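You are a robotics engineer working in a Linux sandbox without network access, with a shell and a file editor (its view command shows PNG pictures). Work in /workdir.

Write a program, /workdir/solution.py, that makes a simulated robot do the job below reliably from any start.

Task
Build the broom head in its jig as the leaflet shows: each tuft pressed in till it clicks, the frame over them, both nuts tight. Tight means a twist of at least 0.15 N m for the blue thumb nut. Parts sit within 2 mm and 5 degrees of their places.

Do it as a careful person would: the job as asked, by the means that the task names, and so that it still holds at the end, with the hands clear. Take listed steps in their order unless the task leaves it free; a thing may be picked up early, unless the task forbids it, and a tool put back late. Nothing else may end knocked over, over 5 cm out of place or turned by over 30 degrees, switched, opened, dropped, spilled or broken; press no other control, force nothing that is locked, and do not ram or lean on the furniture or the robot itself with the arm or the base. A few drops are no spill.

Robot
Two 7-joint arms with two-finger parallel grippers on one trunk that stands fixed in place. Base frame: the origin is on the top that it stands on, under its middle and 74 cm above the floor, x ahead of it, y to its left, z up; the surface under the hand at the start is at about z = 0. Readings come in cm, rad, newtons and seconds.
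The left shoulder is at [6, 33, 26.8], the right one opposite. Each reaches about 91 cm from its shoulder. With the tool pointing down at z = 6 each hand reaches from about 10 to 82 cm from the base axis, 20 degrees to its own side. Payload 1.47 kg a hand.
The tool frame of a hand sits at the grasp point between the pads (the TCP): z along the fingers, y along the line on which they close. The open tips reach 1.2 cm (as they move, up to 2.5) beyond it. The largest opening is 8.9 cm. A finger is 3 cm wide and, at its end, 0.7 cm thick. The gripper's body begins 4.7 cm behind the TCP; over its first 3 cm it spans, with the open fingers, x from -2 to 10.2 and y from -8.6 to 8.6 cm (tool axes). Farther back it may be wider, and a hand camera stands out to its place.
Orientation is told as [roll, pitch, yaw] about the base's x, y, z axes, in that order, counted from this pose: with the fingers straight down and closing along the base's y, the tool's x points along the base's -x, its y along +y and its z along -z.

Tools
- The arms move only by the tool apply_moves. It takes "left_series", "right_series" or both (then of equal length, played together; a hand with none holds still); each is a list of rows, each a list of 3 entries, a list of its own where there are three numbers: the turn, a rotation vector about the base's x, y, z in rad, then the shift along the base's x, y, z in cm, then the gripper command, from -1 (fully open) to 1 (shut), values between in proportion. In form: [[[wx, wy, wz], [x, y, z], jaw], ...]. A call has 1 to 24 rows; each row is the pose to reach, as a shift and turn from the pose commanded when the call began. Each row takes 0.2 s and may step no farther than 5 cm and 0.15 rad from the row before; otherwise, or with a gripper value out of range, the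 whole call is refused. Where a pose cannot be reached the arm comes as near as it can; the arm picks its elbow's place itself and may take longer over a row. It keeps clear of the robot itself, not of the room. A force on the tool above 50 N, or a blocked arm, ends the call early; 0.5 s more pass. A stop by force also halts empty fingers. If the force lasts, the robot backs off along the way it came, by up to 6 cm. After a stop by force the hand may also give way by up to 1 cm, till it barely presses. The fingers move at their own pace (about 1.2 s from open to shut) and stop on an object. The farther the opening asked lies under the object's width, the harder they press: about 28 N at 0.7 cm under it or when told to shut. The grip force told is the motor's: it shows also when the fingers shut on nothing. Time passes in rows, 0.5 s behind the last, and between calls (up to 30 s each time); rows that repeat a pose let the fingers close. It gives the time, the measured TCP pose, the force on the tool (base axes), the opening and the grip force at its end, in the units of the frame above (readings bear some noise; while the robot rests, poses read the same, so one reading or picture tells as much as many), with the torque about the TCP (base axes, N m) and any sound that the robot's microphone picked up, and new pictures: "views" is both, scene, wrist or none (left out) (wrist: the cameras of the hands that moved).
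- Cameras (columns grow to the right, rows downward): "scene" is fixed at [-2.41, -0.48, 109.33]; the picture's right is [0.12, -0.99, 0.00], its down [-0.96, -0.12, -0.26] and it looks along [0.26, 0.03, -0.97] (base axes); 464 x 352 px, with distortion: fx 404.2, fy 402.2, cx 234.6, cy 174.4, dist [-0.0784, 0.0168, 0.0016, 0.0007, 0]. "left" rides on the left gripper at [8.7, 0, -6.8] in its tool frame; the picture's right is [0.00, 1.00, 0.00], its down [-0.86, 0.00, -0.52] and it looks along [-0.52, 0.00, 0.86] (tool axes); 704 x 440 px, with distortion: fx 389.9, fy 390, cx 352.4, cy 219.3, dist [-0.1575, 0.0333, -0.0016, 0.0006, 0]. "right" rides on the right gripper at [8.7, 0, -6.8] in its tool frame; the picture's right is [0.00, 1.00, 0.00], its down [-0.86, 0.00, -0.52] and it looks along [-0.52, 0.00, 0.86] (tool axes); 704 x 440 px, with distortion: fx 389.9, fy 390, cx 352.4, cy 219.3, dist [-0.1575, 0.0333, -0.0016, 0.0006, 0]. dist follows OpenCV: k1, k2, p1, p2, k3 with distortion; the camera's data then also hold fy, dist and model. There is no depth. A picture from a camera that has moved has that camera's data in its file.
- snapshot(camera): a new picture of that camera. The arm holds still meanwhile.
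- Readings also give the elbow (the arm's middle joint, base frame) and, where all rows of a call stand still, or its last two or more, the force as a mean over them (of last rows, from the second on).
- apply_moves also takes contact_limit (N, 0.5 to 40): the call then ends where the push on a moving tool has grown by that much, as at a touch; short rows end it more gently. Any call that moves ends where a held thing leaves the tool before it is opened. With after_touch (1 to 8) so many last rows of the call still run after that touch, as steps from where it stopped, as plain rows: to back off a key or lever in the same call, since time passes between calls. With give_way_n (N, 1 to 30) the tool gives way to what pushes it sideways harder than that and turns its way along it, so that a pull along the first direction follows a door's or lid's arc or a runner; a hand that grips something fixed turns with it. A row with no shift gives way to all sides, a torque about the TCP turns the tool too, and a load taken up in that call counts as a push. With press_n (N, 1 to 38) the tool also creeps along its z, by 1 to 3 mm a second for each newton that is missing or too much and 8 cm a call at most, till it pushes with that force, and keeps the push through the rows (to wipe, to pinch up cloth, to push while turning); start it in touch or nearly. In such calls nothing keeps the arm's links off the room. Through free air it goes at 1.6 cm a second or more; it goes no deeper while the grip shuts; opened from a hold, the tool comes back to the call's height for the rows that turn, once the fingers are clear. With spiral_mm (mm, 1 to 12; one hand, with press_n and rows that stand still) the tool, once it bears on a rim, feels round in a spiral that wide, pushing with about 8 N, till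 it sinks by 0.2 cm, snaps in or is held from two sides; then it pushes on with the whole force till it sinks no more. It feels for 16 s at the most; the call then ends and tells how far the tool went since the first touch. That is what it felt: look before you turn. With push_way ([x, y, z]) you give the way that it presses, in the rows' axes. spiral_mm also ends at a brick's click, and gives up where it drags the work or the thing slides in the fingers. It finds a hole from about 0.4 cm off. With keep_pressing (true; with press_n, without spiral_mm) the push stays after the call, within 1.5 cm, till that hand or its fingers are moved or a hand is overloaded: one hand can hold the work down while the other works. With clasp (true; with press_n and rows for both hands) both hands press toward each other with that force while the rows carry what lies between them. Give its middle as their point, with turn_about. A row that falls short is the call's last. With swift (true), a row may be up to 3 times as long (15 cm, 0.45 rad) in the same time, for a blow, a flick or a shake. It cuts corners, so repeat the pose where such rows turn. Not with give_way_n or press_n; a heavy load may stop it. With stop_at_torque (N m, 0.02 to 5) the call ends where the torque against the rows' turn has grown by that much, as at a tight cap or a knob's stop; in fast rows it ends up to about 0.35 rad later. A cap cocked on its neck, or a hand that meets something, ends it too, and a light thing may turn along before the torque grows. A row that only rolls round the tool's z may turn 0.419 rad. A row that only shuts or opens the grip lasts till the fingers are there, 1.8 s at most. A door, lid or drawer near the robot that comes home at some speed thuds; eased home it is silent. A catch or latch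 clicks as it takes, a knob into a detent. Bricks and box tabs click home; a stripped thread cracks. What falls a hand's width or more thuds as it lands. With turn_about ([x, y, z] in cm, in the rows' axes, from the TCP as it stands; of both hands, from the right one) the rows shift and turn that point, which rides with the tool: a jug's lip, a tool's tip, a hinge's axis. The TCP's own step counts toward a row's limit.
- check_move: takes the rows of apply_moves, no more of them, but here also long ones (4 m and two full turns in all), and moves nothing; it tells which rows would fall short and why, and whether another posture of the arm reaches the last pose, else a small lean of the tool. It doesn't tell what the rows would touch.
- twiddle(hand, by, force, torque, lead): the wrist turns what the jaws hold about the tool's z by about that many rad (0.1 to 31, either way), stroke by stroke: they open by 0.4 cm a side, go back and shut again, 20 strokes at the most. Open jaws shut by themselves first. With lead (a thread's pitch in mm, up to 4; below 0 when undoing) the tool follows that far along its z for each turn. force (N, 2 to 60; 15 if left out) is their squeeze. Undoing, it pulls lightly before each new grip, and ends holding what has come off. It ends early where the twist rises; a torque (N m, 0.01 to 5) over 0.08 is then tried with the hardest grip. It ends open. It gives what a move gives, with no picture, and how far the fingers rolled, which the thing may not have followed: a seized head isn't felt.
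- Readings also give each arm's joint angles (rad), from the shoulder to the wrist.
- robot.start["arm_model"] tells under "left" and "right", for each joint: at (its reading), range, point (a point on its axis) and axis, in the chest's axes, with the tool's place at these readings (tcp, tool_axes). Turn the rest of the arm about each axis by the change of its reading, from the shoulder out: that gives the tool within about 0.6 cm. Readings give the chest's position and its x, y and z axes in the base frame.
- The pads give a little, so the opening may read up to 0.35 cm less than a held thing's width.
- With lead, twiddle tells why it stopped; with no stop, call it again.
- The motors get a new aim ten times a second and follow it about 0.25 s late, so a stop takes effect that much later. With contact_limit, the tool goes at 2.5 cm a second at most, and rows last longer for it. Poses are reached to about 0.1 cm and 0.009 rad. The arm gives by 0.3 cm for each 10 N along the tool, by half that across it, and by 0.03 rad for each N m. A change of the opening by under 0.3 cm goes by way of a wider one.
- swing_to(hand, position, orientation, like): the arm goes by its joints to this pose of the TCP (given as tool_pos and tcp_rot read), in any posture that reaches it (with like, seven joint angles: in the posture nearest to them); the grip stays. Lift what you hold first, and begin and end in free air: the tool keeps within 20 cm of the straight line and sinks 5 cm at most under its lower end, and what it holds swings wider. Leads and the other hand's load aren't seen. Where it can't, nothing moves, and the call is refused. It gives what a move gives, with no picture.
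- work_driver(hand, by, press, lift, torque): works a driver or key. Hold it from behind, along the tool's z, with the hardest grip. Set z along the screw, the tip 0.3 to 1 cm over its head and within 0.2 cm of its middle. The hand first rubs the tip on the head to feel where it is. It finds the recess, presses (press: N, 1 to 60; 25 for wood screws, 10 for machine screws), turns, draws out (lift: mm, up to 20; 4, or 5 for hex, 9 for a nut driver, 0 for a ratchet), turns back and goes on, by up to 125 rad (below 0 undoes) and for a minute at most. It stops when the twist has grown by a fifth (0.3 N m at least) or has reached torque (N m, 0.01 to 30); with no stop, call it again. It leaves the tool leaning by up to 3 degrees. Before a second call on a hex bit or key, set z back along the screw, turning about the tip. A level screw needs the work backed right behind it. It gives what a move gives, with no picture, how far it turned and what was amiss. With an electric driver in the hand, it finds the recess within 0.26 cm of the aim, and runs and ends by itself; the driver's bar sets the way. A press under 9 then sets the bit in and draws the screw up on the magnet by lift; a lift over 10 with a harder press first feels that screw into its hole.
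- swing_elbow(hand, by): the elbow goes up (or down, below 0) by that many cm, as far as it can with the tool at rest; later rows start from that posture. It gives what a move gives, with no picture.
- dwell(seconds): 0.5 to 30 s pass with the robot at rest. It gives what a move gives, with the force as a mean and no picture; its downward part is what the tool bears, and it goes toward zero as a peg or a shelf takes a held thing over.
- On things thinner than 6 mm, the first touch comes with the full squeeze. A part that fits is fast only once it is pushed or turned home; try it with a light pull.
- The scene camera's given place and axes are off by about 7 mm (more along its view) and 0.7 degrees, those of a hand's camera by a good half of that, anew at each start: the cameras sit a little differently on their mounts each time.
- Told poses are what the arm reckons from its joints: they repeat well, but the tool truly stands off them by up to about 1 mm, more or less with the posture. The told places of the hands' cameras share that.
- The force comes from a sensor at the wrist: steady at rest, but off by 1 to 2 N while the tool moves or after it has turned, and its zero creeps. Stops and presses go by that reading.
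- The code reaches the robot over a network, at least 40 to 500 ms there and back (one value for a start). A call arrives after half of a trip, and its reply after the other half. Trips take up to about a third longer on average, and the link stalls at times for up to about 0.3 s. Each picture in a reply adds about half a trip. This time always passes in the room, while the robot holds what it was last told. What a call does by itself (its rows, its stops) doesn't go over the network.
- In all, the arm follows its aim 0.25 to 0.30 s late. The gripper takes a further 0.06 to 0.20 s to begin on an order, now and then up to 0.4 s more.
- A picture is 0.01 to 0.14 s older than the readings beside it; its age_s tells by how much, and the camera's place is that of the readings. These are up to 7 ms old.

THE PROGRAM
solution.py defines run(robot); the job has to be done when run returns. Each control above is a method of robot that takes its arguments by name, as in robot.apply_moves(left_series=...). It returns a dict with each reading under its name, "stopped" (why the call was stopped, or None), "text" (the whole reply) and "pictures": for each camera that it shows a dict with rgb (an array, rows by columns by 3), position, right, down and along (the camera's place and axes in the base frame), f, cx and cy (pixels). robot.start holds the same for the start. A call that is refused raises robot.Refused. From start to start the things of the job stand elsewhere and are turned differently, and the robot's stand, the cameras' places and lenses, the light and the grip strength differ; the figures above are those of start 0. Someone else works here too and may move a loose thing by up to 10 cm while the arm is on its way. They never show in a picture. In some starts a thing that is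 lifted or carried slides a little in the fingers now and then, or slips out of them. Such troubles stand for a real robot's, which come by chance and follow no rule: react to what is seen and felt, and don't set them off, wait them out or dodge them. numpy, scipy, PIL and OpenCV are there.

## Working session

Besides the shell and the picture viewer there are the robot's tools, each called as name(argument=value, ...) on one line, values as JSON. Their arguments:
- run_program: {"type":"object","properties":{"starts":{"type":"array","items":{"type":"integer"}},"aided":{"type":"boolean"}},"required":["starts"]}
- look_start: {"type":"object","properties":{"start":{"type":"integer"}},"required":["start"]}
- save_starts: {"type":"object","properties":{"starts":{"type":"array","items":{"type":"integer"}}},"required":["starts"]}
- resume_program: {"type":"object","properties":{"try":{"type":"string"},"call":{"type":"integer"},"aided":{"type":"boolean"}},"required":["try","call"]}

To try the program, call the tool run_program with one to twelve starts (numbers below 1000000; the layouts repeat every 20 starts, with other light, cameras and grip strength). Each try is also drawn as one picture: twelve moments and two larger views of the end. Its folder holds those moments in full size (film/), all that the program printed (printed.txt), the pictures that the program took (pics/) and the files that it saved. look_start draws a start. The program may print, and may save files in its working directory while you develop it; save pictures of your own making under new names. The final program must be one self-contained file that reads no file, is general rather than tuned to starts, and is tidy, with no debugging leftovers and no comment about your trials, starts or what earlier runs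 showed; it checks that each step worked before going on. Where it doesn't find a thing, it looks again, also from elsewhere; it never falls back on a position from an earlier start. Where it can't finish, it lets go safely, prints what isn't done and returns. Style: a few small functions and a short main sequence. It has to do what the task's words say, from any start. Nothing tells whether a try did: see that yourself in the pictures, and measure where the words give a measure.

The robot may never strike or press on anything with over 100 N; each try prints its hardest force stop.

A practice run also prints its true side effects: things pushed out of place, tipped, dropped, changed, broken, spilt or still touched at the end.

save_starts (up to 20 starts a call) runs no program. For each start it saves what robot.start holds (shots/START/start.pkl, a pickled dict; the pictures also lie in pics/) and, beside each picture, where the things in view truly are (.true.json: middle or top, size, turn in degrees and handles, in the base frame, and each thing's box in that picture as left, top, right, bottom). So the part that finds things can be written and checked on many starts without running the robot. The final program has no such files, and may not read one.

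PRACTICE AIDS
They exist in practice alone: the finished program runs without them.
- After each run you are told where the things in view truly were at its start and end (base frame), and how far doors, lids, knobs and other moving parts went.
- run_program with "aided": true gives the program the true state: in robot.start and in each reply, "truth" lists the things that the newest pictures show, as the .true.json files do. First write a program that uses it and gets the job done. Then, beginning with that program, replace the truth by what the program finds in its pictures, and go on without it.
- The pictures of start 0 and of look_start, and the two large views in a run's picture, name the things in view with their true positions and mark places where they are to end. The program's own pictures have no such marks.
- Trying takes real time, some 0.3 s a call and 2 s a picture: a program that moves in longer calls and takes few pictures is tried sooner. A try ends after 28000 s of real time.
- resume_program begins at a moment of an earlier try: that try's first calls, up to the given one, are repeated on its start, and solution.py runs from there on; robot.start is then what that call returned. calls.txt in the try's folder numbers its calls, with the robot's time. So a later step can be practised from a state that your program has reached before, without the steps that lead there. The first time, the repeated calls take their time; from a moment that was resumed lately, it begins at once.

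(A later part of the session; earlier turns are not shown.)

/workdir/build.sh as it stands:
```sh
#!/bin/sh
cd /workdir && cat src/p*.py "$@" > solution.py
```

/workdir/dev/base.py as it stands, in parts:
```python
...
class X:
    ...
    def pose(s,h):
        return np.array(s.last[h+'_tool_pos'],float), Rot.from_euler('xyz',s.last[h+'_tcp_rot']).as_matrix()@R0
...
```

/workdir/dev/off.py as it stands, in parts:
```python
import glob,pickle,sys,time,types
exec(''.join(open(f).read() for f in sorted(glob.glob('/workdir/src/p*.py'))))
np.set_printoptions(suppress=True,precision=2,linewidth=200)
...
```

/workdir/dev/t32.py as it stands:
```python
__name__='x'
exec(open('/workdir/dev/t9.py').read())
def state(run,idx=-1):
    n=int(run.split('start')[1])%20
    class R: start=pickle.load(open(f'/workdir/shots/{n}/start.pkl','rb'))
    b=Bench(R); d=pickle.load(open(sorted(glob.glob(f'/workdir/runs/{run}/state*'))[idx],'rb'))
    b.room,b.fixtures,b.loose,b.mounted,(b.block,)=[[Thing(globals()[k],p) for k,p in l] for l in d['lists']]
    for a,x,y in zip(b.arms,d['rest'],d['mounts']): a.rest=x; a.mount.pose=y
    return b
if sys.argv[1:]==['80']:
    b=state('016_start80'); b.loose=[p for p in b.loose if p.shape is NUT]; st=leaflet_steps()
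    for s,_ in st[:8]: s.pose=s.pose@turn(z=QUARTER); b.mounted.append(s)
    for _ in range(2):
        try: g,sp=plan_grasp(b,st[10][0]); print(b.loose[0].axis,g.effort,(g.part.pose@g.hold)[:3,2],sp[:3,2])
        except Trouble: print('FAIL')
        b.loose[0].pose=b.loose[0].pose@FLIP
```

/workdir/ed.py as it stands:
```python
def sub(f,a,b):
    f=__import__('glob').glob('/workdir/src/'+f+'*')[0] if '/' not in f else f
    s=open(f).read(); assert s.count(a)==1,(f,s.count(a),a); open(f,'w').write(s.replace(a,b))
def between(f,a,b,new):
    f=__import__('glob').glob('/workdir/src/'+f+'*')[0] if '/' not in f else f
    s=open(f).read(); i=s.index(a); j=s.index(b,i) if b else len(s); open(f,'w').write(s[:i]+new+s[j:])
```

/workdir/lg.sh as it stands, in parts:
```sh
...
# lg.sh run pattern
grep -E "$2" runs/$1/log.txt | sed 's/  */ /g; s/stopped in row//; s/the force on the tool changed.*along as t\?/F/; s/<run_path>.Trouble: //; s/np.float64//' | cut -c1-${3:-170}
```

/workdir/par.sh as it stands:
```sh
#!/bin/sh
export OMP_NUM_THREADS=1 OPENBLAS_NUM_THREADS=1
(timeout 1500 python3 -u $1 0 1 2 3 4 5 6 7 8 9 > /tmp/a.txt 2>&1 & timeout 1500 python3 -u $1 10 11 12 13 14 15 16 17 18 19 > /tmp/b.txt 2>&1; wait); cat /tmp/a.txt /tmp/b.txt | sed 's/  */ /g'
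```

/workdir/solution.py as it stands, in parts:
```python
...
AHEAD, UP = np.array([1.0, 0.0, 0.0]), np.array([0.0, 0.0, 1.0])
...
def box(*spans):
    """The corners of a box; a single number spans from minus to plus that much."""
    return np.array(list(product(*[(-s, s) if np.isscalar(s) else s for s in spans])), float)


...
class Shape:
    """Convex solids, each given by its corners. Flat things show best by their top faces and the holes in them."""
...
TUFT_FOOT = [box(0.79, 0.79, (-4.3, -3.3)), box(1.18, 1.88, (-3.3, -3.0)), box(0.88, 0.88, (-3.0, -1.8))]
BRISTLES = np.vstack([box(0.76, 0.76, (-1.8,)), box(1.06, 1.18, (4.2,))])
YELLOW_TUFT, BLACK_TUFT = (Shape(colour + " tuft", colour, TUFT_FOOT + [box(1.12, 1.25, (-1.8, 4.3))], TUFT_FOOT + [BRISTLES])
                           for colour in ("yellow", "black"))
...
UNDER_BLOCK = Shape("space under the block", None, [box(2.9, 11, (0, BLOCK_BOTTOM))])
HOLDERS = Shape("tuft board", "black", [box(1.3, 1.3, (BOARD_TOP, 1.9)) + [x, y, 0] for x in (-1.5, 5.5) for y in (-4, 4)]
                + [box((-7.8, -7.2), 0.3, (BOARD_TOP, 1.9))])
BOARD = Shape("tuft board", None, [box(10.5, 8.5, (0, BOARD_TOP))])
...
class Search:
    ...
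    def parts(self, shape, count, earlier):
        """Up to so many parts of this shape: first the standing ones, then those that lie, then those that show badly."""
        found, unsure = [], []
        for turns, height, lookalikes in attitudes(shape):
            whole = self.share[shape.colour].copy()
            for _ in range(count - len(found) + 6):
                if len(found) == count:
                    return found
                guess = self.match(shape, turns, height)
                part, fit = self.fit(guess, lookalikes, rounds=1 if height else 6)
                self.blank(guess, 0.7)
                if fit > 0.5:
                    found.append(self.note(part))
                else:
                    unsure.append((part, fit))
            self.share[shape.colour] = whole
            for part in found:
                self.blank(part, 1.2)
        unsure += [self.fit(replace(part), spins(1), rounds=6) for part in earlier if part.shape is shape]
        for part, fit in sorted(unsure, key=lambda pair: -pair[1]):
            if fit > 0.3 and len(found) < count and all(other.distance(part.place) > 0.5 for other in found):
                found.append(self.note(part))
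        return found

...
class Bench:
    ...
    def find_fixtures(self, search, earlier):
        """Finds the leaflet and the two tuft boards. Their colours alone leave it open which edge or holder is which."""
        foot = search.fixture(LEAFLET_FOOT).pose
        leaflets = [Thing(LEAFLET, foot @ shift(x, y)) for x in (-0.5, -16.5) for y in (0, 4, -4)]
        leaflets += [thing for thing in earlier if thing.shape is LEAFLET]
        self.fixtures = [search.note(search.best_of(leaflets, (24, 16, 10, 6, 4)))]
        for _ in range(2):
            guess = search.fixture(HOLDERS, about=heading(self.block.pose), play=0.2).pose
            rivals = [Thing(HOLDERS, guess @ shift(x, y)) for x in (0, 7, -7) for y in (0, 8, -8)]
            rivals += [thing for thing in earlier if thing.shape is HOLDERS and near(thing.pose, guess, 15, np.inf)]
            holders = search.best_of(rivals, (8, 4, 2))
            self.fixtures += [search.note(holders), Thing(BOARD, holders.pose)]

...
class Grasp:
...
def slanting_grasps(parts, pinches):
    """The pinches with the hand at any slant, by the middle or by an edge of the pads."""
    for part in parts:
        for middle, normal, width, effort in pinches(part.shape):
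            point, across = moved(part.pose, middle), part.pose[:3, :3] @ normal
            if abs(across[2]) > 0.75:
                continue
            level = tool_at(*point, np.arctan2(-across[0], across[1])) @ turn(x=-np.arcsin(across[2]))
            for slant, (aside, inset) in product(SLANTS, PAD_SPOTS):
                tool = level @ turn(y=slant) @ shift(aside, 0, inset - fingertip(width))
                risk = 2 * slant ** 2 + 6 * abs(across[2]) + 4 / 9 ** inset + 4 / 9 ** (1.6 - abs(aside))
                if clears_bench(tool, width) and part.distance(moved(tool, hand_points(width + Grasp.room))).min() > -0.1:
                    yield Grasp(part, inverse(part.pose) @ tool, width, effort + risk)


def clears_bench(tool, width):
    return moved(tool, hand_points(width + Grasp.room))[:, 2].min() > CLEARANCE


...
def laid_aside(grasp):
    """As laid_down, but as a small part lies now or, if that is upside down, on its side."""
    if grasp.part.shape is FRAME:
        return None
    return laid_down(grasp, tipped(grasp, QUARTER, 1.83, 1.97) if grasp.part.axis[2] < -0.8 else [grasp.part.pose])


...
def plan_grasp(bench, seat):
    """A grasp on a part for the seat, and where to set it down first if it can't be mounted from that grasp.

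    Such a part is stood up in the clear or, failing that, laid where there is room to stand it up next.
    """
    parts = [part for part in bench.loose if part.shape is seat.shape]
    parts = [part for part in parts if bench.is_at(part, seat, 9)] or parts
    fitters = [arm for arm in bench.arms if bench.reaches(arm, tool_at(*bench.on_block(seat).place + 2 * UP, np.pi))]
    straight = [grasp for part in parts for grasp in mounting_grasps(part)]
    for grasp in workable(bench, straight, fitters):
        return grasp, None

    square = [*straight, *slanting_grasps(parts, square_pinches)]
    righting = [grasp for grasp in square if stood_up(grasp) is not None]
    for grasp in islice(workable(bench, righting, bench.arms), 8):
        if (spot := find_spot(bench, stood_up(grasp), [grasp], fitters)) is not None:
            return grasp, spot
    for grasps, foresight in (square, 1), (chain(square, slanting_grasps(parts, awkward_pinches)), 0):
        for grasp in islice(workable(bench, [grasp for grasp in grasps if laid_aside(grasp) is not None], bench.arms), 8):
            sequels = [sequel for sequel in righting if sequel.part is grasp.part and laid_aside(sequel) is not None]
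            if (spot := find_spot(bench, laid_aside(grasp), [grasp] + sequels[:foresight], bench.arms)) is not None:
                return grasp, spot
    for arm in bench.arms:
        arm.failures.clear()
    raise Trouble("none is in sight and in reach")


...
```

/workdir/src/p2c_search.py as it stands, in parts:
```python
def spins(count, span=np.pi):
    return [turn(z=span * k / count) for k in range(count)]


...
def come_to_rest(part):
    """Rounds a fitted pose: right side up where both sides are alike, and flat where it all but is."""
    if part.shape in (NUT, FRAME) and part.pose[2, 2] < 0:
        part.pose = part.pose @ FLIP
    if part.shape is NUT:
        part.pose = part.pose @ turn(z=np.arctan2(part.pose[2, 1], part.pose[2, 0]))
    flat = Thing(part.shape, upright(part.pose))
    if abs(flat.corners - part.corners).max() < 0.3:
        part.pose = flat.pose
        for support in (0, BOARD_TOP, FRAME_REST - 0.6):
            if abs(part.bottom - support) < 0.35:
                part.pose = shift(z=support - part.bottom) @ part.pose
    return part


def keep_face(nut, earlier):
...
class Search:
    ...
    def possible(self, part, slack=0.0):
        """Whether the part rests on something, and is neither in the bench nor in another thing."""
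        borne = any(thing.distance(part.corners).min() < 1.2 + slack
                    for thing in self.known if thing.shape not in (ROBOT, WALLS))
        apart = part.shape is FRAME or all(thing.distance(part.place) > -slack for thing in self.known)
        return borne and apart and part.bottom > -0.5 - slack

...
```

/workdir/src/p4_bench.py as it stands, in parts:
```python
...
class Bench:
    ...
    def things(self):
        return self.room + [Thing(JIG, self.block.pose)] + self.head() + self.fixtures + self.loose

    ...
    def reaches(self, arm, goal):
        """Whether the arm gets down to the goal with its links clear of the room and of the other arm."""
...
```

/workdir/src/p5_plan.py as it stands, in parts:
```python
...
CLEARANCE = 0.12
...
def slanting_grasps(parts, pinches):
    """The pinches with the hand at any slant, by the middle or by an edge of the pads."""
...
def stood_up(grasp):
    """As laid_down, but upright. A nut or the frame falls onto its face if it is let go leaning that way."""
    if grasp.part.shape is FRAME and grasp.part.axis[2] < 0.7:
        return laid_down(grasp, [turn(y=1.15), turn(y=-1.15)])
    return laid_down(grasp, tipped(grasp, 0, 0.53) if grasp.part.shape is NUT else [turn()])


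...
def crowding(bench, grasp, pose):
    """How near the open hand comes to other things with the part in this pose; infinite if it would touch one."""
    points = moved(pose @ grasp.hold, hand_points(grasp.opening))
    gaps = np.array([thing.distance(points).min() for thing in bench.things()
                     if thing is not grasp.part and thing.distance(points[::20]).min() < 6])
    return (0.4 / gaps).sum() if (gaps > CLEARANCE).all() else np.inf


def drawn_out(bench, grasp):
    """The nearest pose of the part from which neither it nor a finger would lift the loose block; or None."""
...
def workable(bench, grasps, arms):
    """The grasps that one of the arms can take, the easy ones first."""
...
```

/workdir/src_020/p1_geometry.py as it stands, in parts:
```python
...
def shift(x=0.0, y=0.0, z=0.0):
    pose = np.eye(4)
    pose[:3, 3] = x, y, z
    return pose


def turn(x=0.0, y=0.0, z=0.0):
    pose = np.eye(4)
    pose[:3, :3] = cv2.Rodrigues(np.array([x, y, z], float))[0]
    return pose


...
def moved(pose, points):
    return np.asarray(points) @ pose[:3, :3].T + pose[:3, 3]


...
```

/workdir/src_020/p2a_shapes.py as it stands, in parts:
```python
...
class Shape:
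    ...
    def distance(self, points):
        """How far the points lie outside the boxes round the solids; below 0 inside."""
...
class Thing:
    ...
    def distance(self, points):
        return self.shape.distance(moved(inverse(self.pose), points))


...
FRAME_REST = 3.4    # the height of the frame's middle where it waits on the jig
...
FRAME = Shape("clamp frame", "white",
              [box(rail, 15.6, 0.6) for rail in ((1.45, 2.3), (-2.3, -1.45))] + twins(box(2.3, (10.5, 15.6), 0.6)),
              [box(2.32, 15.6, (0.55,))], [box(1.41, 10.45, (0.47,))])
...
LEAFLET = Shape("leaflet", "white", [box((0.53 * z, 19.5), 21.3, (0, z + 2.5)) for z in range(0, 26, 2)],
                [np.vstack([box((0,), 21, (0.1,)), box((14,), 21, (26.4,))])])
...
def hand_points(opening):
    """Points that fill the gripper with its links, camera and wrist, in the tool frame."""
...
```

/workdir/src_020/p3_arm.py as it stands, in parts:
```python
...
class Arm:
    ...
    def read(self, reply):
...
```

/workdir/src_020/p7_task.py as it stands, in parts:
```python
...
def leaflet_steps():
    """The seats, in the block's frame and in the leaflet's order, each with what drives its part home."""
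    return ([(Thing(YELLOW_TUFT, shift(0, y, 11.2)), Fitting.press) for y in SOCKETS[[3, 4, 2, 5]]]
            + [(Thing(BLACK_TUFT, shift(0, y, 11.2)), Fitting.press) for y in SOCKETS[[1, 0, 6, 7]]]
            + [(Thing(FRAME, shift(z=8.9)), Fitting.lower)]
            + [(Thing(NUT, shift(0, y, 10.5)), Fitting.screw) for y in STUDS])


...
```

```bash
cd /workdir && python3 - <<'E'
from ed import *
sub('p2c','''        apart = part.shape is FRAME or all(thing.distance(part.place) > -slack for thing in self.known)
''','''        apart = all(thing.distance(part.place) > -slack
                    for thing in self.known if part.shape is not FRAME or thing.shape is LEAFLET)
''')
E
cat > dev/t41.py <<'E'
exec(open('/workdir/dev/t32.py').read())
b=state('020_start110',8); f=[p for p in b.loose if p.shape is FRAME][0]; seat=leaflet_steps()[8][0]
f.pose=b.block.pose@shift(-6,0,3.2)@turn(y=np.radians(22))
G=list(slanting_grasps([f],square_pinches)); print(len(G))
R=[g for g in G if stood_up(g) is not None]; print(len(R))
import collections
C=collections.Counter(); best=[]
for g in G:
    pts=moved(f.pose@g.hold,hand_points(g.opening)); gaps=[(t.distance(pts).min(),t.shape.name) for t in b.things() if t is not f and t.distance(pts[::20]).min()<6]
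    m=min(gaps); best.append((m,g))
best.sort(key=lambda a:-a[0][0])
for m,g in best[:8]: print(m,g.width,'%.1f'%g.effort,g.hold[:3,3],(f.pose@g.hold)[:3,2],drawn_out(b,g) is not None,[b.reaches(a,f.pose@g.hold) for a in b.arms])
print(sum(m[0]>CLEARANCE for m,g in best))
for g in islice(workable(b,R,b.arms),8):
    rest=stood_up(g); spot=moved(b.block.pose,[-9.5,0,FRAME_REST-.6])
    print(g.arm.name,g.width,'%.1f'%g.effort,g.hold[:3,3],(f.pose@g.hold)[:3,2],[(round(crowding(b,g,p),1),b.reaches(g.arm,p@g.hold)) for p in [shift(*spot)@s@rest for s in spins(2,2*np.pi)]])
E
timeout 500 python3 dev/t41.py 2>&1 | sed 's/  */ /g; s/np.float64//g' | head -30
```

```text
Traceback (most recent call last):
 File "/workdir/dev/t41.py", line 2, in <module>
 b=state('020_start110',8); f=[p for p in b.loose if p.shape is FRAME][0]; seat=leaflet_steps()[8][0]
 File "<string>", line 6, in state
IndexError: list index out of range
```

```bash
cd /workdir && sed -i "s/state('020_start110',8)/state('020_start110',-1)/" dev/t41.py && timeout 500 python3 dev/t41.py 2>&1 | sed 's/  */ /g; s/np.float64//g' | head -30
```

```text
16352
2724
((1.3425496447297793), 'jig') 0.9 15.5 [-3.32 12.35 2.61] [ 0.11 -0.26 -0.96] True [True, True]
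((1.3425496447297771), 'jig') 0.9 15.5 [-3.32 12.35 2.61] [ 0.11 -0.26 -0.96] True [True, True]
((1.3425496447297762), 'jig') 0.9 15.5 [ -3.32 -12.35 2.61] [ 0.11 0.26 -0.96] True [True, False]
((1.3425496447297753), 'jig') 0.9 15.5 [ -3.32 -12.35 2.61] [ 0.11 0.26 -0.96] True [True, False]
((1.3254605500083636), 'jig') 0.9 15.6 [-3.35 12.74 2.66] [ 0.11 -0.38 -0.92] True [True, True]
((1.3254605500083618), 'jig') 0.9 15.6 [-3.35 12.74 2.66] [ 0.11 -0.38 -0.92] True [True, True]
((1.3254605500083618), 'jig') 0.9 15.6 [ -3.35 -12.74 2.66] [ 0.11 0.38 -0.92] True [False, False]
((1.3254605500083614), 'jig') 0.9 15.6 [ -3.35 -12.74 2.66] [ 0.11 0.38 -0.92] True [False, False]
2222
```

```bash
cd /workdir && cp src_020/p5_plan.py src/p5_plan.py && python3 - <<'E'
from ed import *
sub('p2c','''                part.pose = shift(z=support - part.bottom) @ part.pose
''','''                part.pose = shift(z=support - part.bottom) @ part.pose
    elif part.shape is FRAME and slope < 1.1:       # the pads will level it by its high rail
        part.pose = shift(z=1.6 * abs(part.pose[2, 0])) @ flat.pose
''')
sub('p2c','''    if abs(flat.corners - part.corners).max() < 0.3:
''','''    slope = abs(flat.corners - part.corners).max()
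    if slope < 0.3:
''')
E
diff -r src_020 src; export OMP_NUM_THREADS=1 OPENBLAS_NUM_THREADS=1; (timeout 570 python3 dev/t40.py 0 106 110 115 >/tmp/a.txt 2>&1 & timeout 570 python3 dev/t40.py 1 106 110 115 >/tmp/b.txt 2>&1; wait); sort /tmp/a.txt /tmp/b.txt | sed 's/  */ /g; s/array//g' | head -50
```

```text
diff -r src_020/p2c_search.py src/p2c_search.py
12a13
>                 ([spin @ turn(y=QUARTER) for spin in spins(48)], None, [turn(), FLIP]),
27c28,29
<     if abs(flat.corners - part.corners).max() < 0.3:
---
>     slope = abs(flat.corners - part.corners).max()
>     if slope < 0.3:
31a34,35
>     elif part.shape is FRAME and slope < 1.1:       # the pads will level it by its high rail
>         part.pose = shift(z=1.6 * abs(part.pose[2, 0])) @ flat.pose
121c125,126
<         apart = part.shape is FRAME or all(thing.distance(part.place) > -slack for thing in self.known)
---
>         apart = all(thing.distance(part.place) > -slack
>                     for thing in self.known if part.shape is not FRAME or thing.shape is LEAFLET)
diff -r src_020/p4_bench.py src/p4_bench.py
123a124
>         search.blank(self.fixtures[0], 1.5)
106 114 plan left w 0.9 e11.3 [-1.9 0. 2.1] [-0. -0. -1.] (([0., 0., 1.]), ([-0., 0., -1.])) 17s
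106 114 [28.5, 10.0, 3.2] 22 -90.0 -> [-0.02 -0.02 0.59] 0 21s
106 130 plan left w 0.9 e12.1 [1.9 1. 2.1] [ 0. 0. -1.] (([0., 0., 1.]), ([-0., 0., -1.])) 17s
106 130 [28.5, 10.0, 3.2] 22 -90.0 -> [-0.01 0.01 0.59] 0 15s
106 147 plan left w 4.6 e5.6 [0. 0. 2.] [-0. 0. -1.] False 0s
106 147 [25.1, 10.0, 3.4] 0 -90.0 -> [-0.06 -0.02 0. ] 0 12s
110 104 NO PLAN 25s
110 104 [33.6, -4.8, 3.2] 158 -90.0 -> [26.41 9.93 11.76] 83 22s
110 73 plan right w 0.9 e11.1 [-1.9 1. 2.1] [-0. 0. -1.] (([0., 0., 1.]), ([ 0., -0., -1.])) 17s
110 73 [33.6, -4.8, 3.2] 158 -90.0 -> [-0.08 -0. 0.61] 0 40s
110 88 plan right w 0.9 e11.7 [-1.9 1. 2.1] [ 0. -0. -1.] (([0., 0., 1.]), ([ 0., -0., -1.])) 18s
110 88 [33.6, -4.8, 3.2] 158 -90.0 -> [-0.08 0.02 0.62] 0 33s
115 107 NO PLAN 0s
115 107 [29.0, -5.0, 5.1] 90 -90.0 -> [] [] 29s
115 123 plan right w 1.2 e2.1 [-2.7 -0. 0. ] [ 0.01 -0. -1. ] (([0.91, 0. , 0.41]), ([ 0.41, 0. , -0.91])) 12s
115 123 [29.0, -5.0, 5.1] 90 -90.0 -> [-0.09 -0.01 -0.06] 90 30s
115 90 plan right w 1.2 e2.5 [-2.69 0.1 0. ] [ 0.06 -0.13 -0.99] (([0.91, 0. , 0.41]), ([ 0.4 , -0.13, -0.9 ])) 15s
115 90 [29.0, -5.0, 5.1] 90 -90.0 -> [ 0.02 0.08 -0.06] 86 16s
```

```bash
cd /workdir && rm -f /tmp/bench*.pkl && timeout 570 ./par.sh dev/t9.py | grep -E "==|FAIL|Error" | cut -c1-130
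```

```text
(no output)
```

```bash
cd /workdir && ./build.sh && wc -l solution.py && awk 'length>122{print NR": "length}' solution.py | head -20; python3 - <<'E'
import ast,re,collections
s=open('/workdir/solution.py').read(); t=ast.parse(s)
names=collections.Counter(re.findall(r'[A-Za-z_]\w*',s))
defs=set()
for n in ast.walk(t):
    if isinstance(n,(ast.FunctionDef,ast.ClassDef)): defs.add(n.name)
    elif isinstance(n,(ast.Import,ast.ImportFrom)): defs|={a.asname or a.name for a in n.names}
    elif isinstance(n,ast.Name) and isinstance(n.ctx,ast.Store): defs.add(n.id)
    elif isinstance(n,ast.Attribute) and isinstance(n.ctx,ast.Store): defs.add(n.attr)
print('once:',[d for d in defs if names[d]<2])
print(re.findall(r'truth|open\(|pickle|/workdir|start \d',s), len(re.findall(r'\n\n\n\n',s)))
E
grep -n -B3 "^# -----" solution.py | head -50
```

```text
1308 solution.py
167: 126
204: 123
375: 126
494: 129
659: 123
794: 126
869: 126
955: 124
once: ['run']
[] 1
24-    """A step did not work."""
25-
26-
27:# ---------------------------------------------------------------- geometry
--
94-
95-
96-
97:# ---------------------------------------------------------------- shapes
--
214-    return np.vstack([lattice(solid.min(0), solid.max(0), spacing)
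215-                      for solids, spacing in ((low_tips, 0.8), (links, 1.5), (body, 2.5)) for solid in solids])
216-
217:# ---------------------------------------------------------------- vision
--
524-                found.append(self.note(part))
525-        return found
526-
527:# ---------------------------------------------------------------- arms
--
653-        return View(self, self.robot.snapshot(camera=self.name)["pictures"][self.name])
654-
655-
656:# ---------------------------------------------------------------- the bench
--
813-        self.find_all(Search(views, *area, self.head()), seat)
814-
815-
816:# ---------------------------------------------------------------- grasp planning
--
1042-    raise Trouble("none is in sight and in reach")
1043-
1044-
1045:# ---------------------------------------------------------------- handling
--
1146-        let_go(bench)
1147-
1148-
1149:# ---------------------------------------------------------------- the job
```

```bash
cd /workdir; pgrep -af t9.py; cat /tmp/a.txt /tmp/b.txt | grep -E "==|FAIL|Error" | sed 's/  */ /g' | cut -c1-130; for n in 167 204 375 494 659 794 869 955; do sed -n "${n},$((n+1))p" solution.py; done; awk 'length>120{print NR": "length}' solution.py | tr '\n' ' '
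```

```text
== 0 11 [39. 5.] 45s r1.5 r1.6 r1.1 r1.1 l1.3 l1.4 l1.6 l1.5 l5.0 r3.2 r2.7 rss 251
== 1 11 [39. 5.] 20s r1.1 r1.6 r1.6 r1.1 l1.3 l1.5 r1.5 l1.5 l4.9 l2.3 l3.4 rss 330
== 2 11 [39. -5.] 21s r1.2 r1.6 r1.1 r1.1 l1.0 l1.5 l1.6 r1.5 r5.0 r2.9 r2.7 rss 339
== 3 11 [40. -5.] 23s r1.4 r1.1 r1.1 r1.1 l1.1 l2.5 l3.1 l1.1 r5.1 r2.7 r4.3 rss 342
== 4 11 [34. 10.] 27s r0.9 r1.4 l1.6 r1.3 l1.3 l1.4 l2.0 l1.3 l5.4 r2.5 l2.6 rss 342
== 5 11 [39. -5.] 35s r1.4 r1.7 r1.7 r1.0 l1.4 l1.7 r2.1 r1.4 r5.0 r4.3 r2.3 rss 345
== 6 11 [34. 10.] 25s r1.1 r1.3 r1.7 r1.1 l1.0 l1.4 l1.3 l1.3 l5.4 r2.2 l2.6 rss 346
== 7 11 [40. 15.] 25s r1.2 l1.3 r1.3 r1.4 l1.4 l1.6 l1.7 l1.6 l5.4 l6.2 l2.8 rss 346
== 8 11 [39. 5.] 44s r1.3 r1.6 r1.1 l1.6 l1.5 l1.6 l2.1 r1.5 l4.9 l2.9 r11.0 rss 346
== 9 11 [34. -0.] 27s r1.0 r1.2 r1.1 r1.2 l1.6 l1.4 l1.1 l1.2 r4.9 l2.7 r2.9 rss 346
== 10 11 [40. -5.] 19s r1.4 r1.5 r1.5 r2.0 l1.5 l1.9 l3.3 r1.4 r5.0 l4.5 r2.3 rss 249
== 11 11 [40. 15.] 27s r1.3 r1.4 r1.6 l2.7 l1.2 l1.5 l1.3 l1.4 l5.4 l4.3 r2.3 rss 334
== 12 11 [39. 5.] 21s r1.3 r1.3 l1.5 r1.2 l1.0 l1.7 l2.0 r1.5 l5.0 l2.7 l3.0 rss 334
== 13 11 [ 34. -10.] 37s r1.5 r2.5 r1.0 r1.0 l1.1 l1.5 r1.3 l1.2 r5.5 r4.3 l2.7 rss 334
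== 14 11 [34. 15.] 39s r1.3 l1.4 r1.3 r1.4 l1.3 l1.4 l1.5 l1.2 r5.5 l2.7 r2.1 rss 335
== 15 11 [39. -5.] 26s r1.2 r1.4 r1.6 r1.1 l1.2 l1.5 l1.5 r1.6 r5.0 r2.3 r2.3 rss 336
== 16 11 [39. 5.] 25s r1.4 r1.6 r1.7 l1.5 l1.0 l1.5 r1.4 r1.5 l5.0 r2.2 r2.7 rss 336
== 17 11 [39. 15.] 32s r1.3 r1.5 r2.1 l1.5 l1.5 l1.9 l2.0 l1.2 l5.4 l2.6 r2.2 rss 343
== 18 11 [39. -5.] 25s r1.0 r1.7 r2.0 l1.5 l1.5 l1.7 l1.6 r1.4 r4.9 l3.2 r2.3 rss 343
== 19 11 [35. 0.] 23s r1.3 r1.4 r2.5 r1.2 l1.3 l1.2 l2.7 l1.1 l4.9 r5.4 l5.8 rss 343
YELLOW_TUFT, BLACK_TUFT = (Shape(colour + " tuft", colour, TUFT_FOOT + [box(1.12, 1.25, (-1.8, 4.3))], TUFT_FOOT + [BRISTLES])
                           for colour in ("yellow", "black"))
    return Shape("fingers", None, [twin for part in finger for twin in twins(part + [0, opening / 2, fingertip(opening)])])

            ([spin @ turn(y=tip) @ roll for spin in spins(24, 2 * np.pi) for tip in np.arange(7) * 0.31 for roll in spins(2)],
             None, [flip @ roll for flip in (turn(), FLIP) for roll in spins(4)])]
            for rival in [Thing(best.shape, best.pose @ other @ nudge(self.dice.normal(size=6) * jolt)) for other in lookalikes]:
                fit = refine({rival: ANY_WAY}, views, reaches=(8, 8, 6, 4, 3)) * self.possible(rival)
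LOOKOUTS = [(-14, 0, 0), (-4, -6, 90), (5, 0, 180), (-4, 10, 270), (4, 42, 255), (8, 30, 180), (-2, 22, 100), (-8, 26, 45)]
KIT = {FRAME: 1, YELLOW_TUFT: 4, BLACK_TUFT: 4, NUT: 2}
            self.loose += search.parts(shape, count - sum(part.shape is shape for part in self.mounted + self.loose), earlier)
        for part in self.loose:
        return [(0 * UP, spin[:3, 1], 2.4, 0) for spin in spins(12, 2 * np.pi)] + [(0 * UP, end, 2.0, 0) for end in (UP, -UP)]
    if shape is FRAME:
        poses = [shift(x, 0, abs(x) / 4) @ turned(part.pose, [0, pitch * x, yaw * x]) for x in np.linspace(out, out / 3, 3)]
        if gap(UNDER_BLOCK, poses[0]) > 0 and all(gap(JIG, pose) > -0.2 and crowding(bench, grasp, pose) < np.inf
167: 126 178: 122 204: 123 375: 126 494: 129 504: 122 659: 123 772: 121 794: 126 869: 126 900: 122 955: 124 1036: 122 
```

```bash
cd /workdir && ./build.sh && cp solution.py /tmp/before.py && python3 - <<'E'
from ed import *
import glob
sub('p2a','''YELLOW_TUFT, BLACK_TUFT = (Shape(colour + " tuft", colour, TUFT_FOOT + [box(1.12, 1.25, (-1.8, 4.3))], TUFT_FOOT + [BRISTLES])
                           for colour in ("yellow", "black"))''','''YELLOW_TUFT, BLACK_TUFT = (Shape(colour + " tuft", colour, TUFT_FOOT + [box(1.12, 1.25, (-1.8, 4.3))],
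                                 TUFT_FOOT + [BRISTLES]) for colour in ("yellow", "black"))''')
sub('p2a','''HOLDERS = Shape("tuft board", "black", [box(''','''HOLDERS = Shape("tuft board", "black",
                [box(''')
sub('p2a','''    return Shape("fingers", None, [twin''','''    return Shape("fingers", None,
                 [twin''')
sub('p2c','''            ([spin @ turn(y=tip) @ roll for spin in''','''            ([spin @ turn(y=tip) @ roll
              for spin in''')
sub('p2c','''* jolt)) for other in lookalikes]:''','''* jolt))
                          for other in lookalikes]:''')
sub('p2c','''first the standing ones, then those that lie, then those that show badly.''','''first those that stand, then that lie, then that show badly.''')
sub('p4','''(-4, 10, 270), (4, 42, 255)''','''(-4, 10, 270),
            (4, 42, 255)''')
sub('p4','''Their colours alone leave it open which edge or holder is which.''','''Colour alone leaves it open which edge or holder is which.''')
sub('p4','''for part in self.mounted + self.loose), earlier)''','''for part in self.mounted + self.loose),
                                       earlier)''')
sub('p5','''        return [(0 * UP, spin[:3, 1], 2.4, 0) for spin in spins(12, 2 * np.pi)] + [(0 * UP, end, 2.0, 0) for end in (UP, -UP)]''','''        return ([(0 * UP, spin[:3, 1], 2.4, 0) for spin in spins(12, 2 * np.pi)]
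                + [(0 * UP, end, 2.0, 0) for end in (UP, -UP)])''')
sub('p5','''                if clears_bench(tool, width) and part.distance(moved(tool, hand_points(width + Grasp.room))).min() > -0.1:''','''                if (clears_bench(tool, width)
                        and part.distance(moved(tool, hand_points(width + Grasp.room))).min() > -0.1):''')
sub('p5','''yaw * x]) for x in np.linspace(out, out / 3, 3)]''','''yaw * x])
                 for x in np.linspace(out, out / 3, 3)]''')
sub('p5','''        for grasp in islice(workable(bench, [grasp for grasp in grasps if laid_aside(grasp) is not None], bench.arms), 8):''','''        movable = [grasp for grasp in grasps if laid_aside(grasp) is not None]
        for grasp in islice(workable(bench, movable, bench.arms), 8):''')
F=sorted(glob.glob('/workdir/src/p*.py'))
for i,f in enumerate(F):
    s=open(f).read().strip('\n')+'\n'
    open(f,'w').write(('\n\n' if i else '')+s)
E
./build.sh; awk 'length>120{print NR": "length}' solution.py; python3 - <<'E'
import ast,difflib
a,b=[ast.unparse(ast.parse(open(f).read())).split('\n') for f in('/tmp/before.py','/workdir/solution.py')]
print('\n'.join(l[:150] for l in difflib.unified_diff(a,b,n=0,lineterm='')))
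E
python3 -c "import solution" && rm -rf src_021 && cp -r src src_021 && md5sum solution.py; df -h /workdir | tail -1
```

```text
--- 
+++ 
@@ -421 +421 @@
-        """Up to so many parts of this shape: first the standing ones, then those that lie, then those that show badly."""
+        """Up to so many parts of this shape: first those that stand, then that lie, then that show badly."""
@@ -679 +679 @@
-        """Finds the leaflet and the two tuft boards. Their colours alone leave it open which edge or holder is which."""
+        """Finds the leaflet and the two tuft boards. Colour alone leaves it open which edge or holder is which."""
@@ -910 +910,2 @@
-        for grasp in islice(workable(bench, [grasp for grasp in grasps if laid_aside(grasp) is not None], bench.arms), 8):
+        movable = [grasp for grasp in grasps if laid_aside(grasp) is not None]
+        for grasp in islice(workable(bench, movable, bench.arms), 8):
e4319663450ac10fa5f3881151389e8e  solution.py
/dev/vda        252G  9.8G   72G  12% /
```

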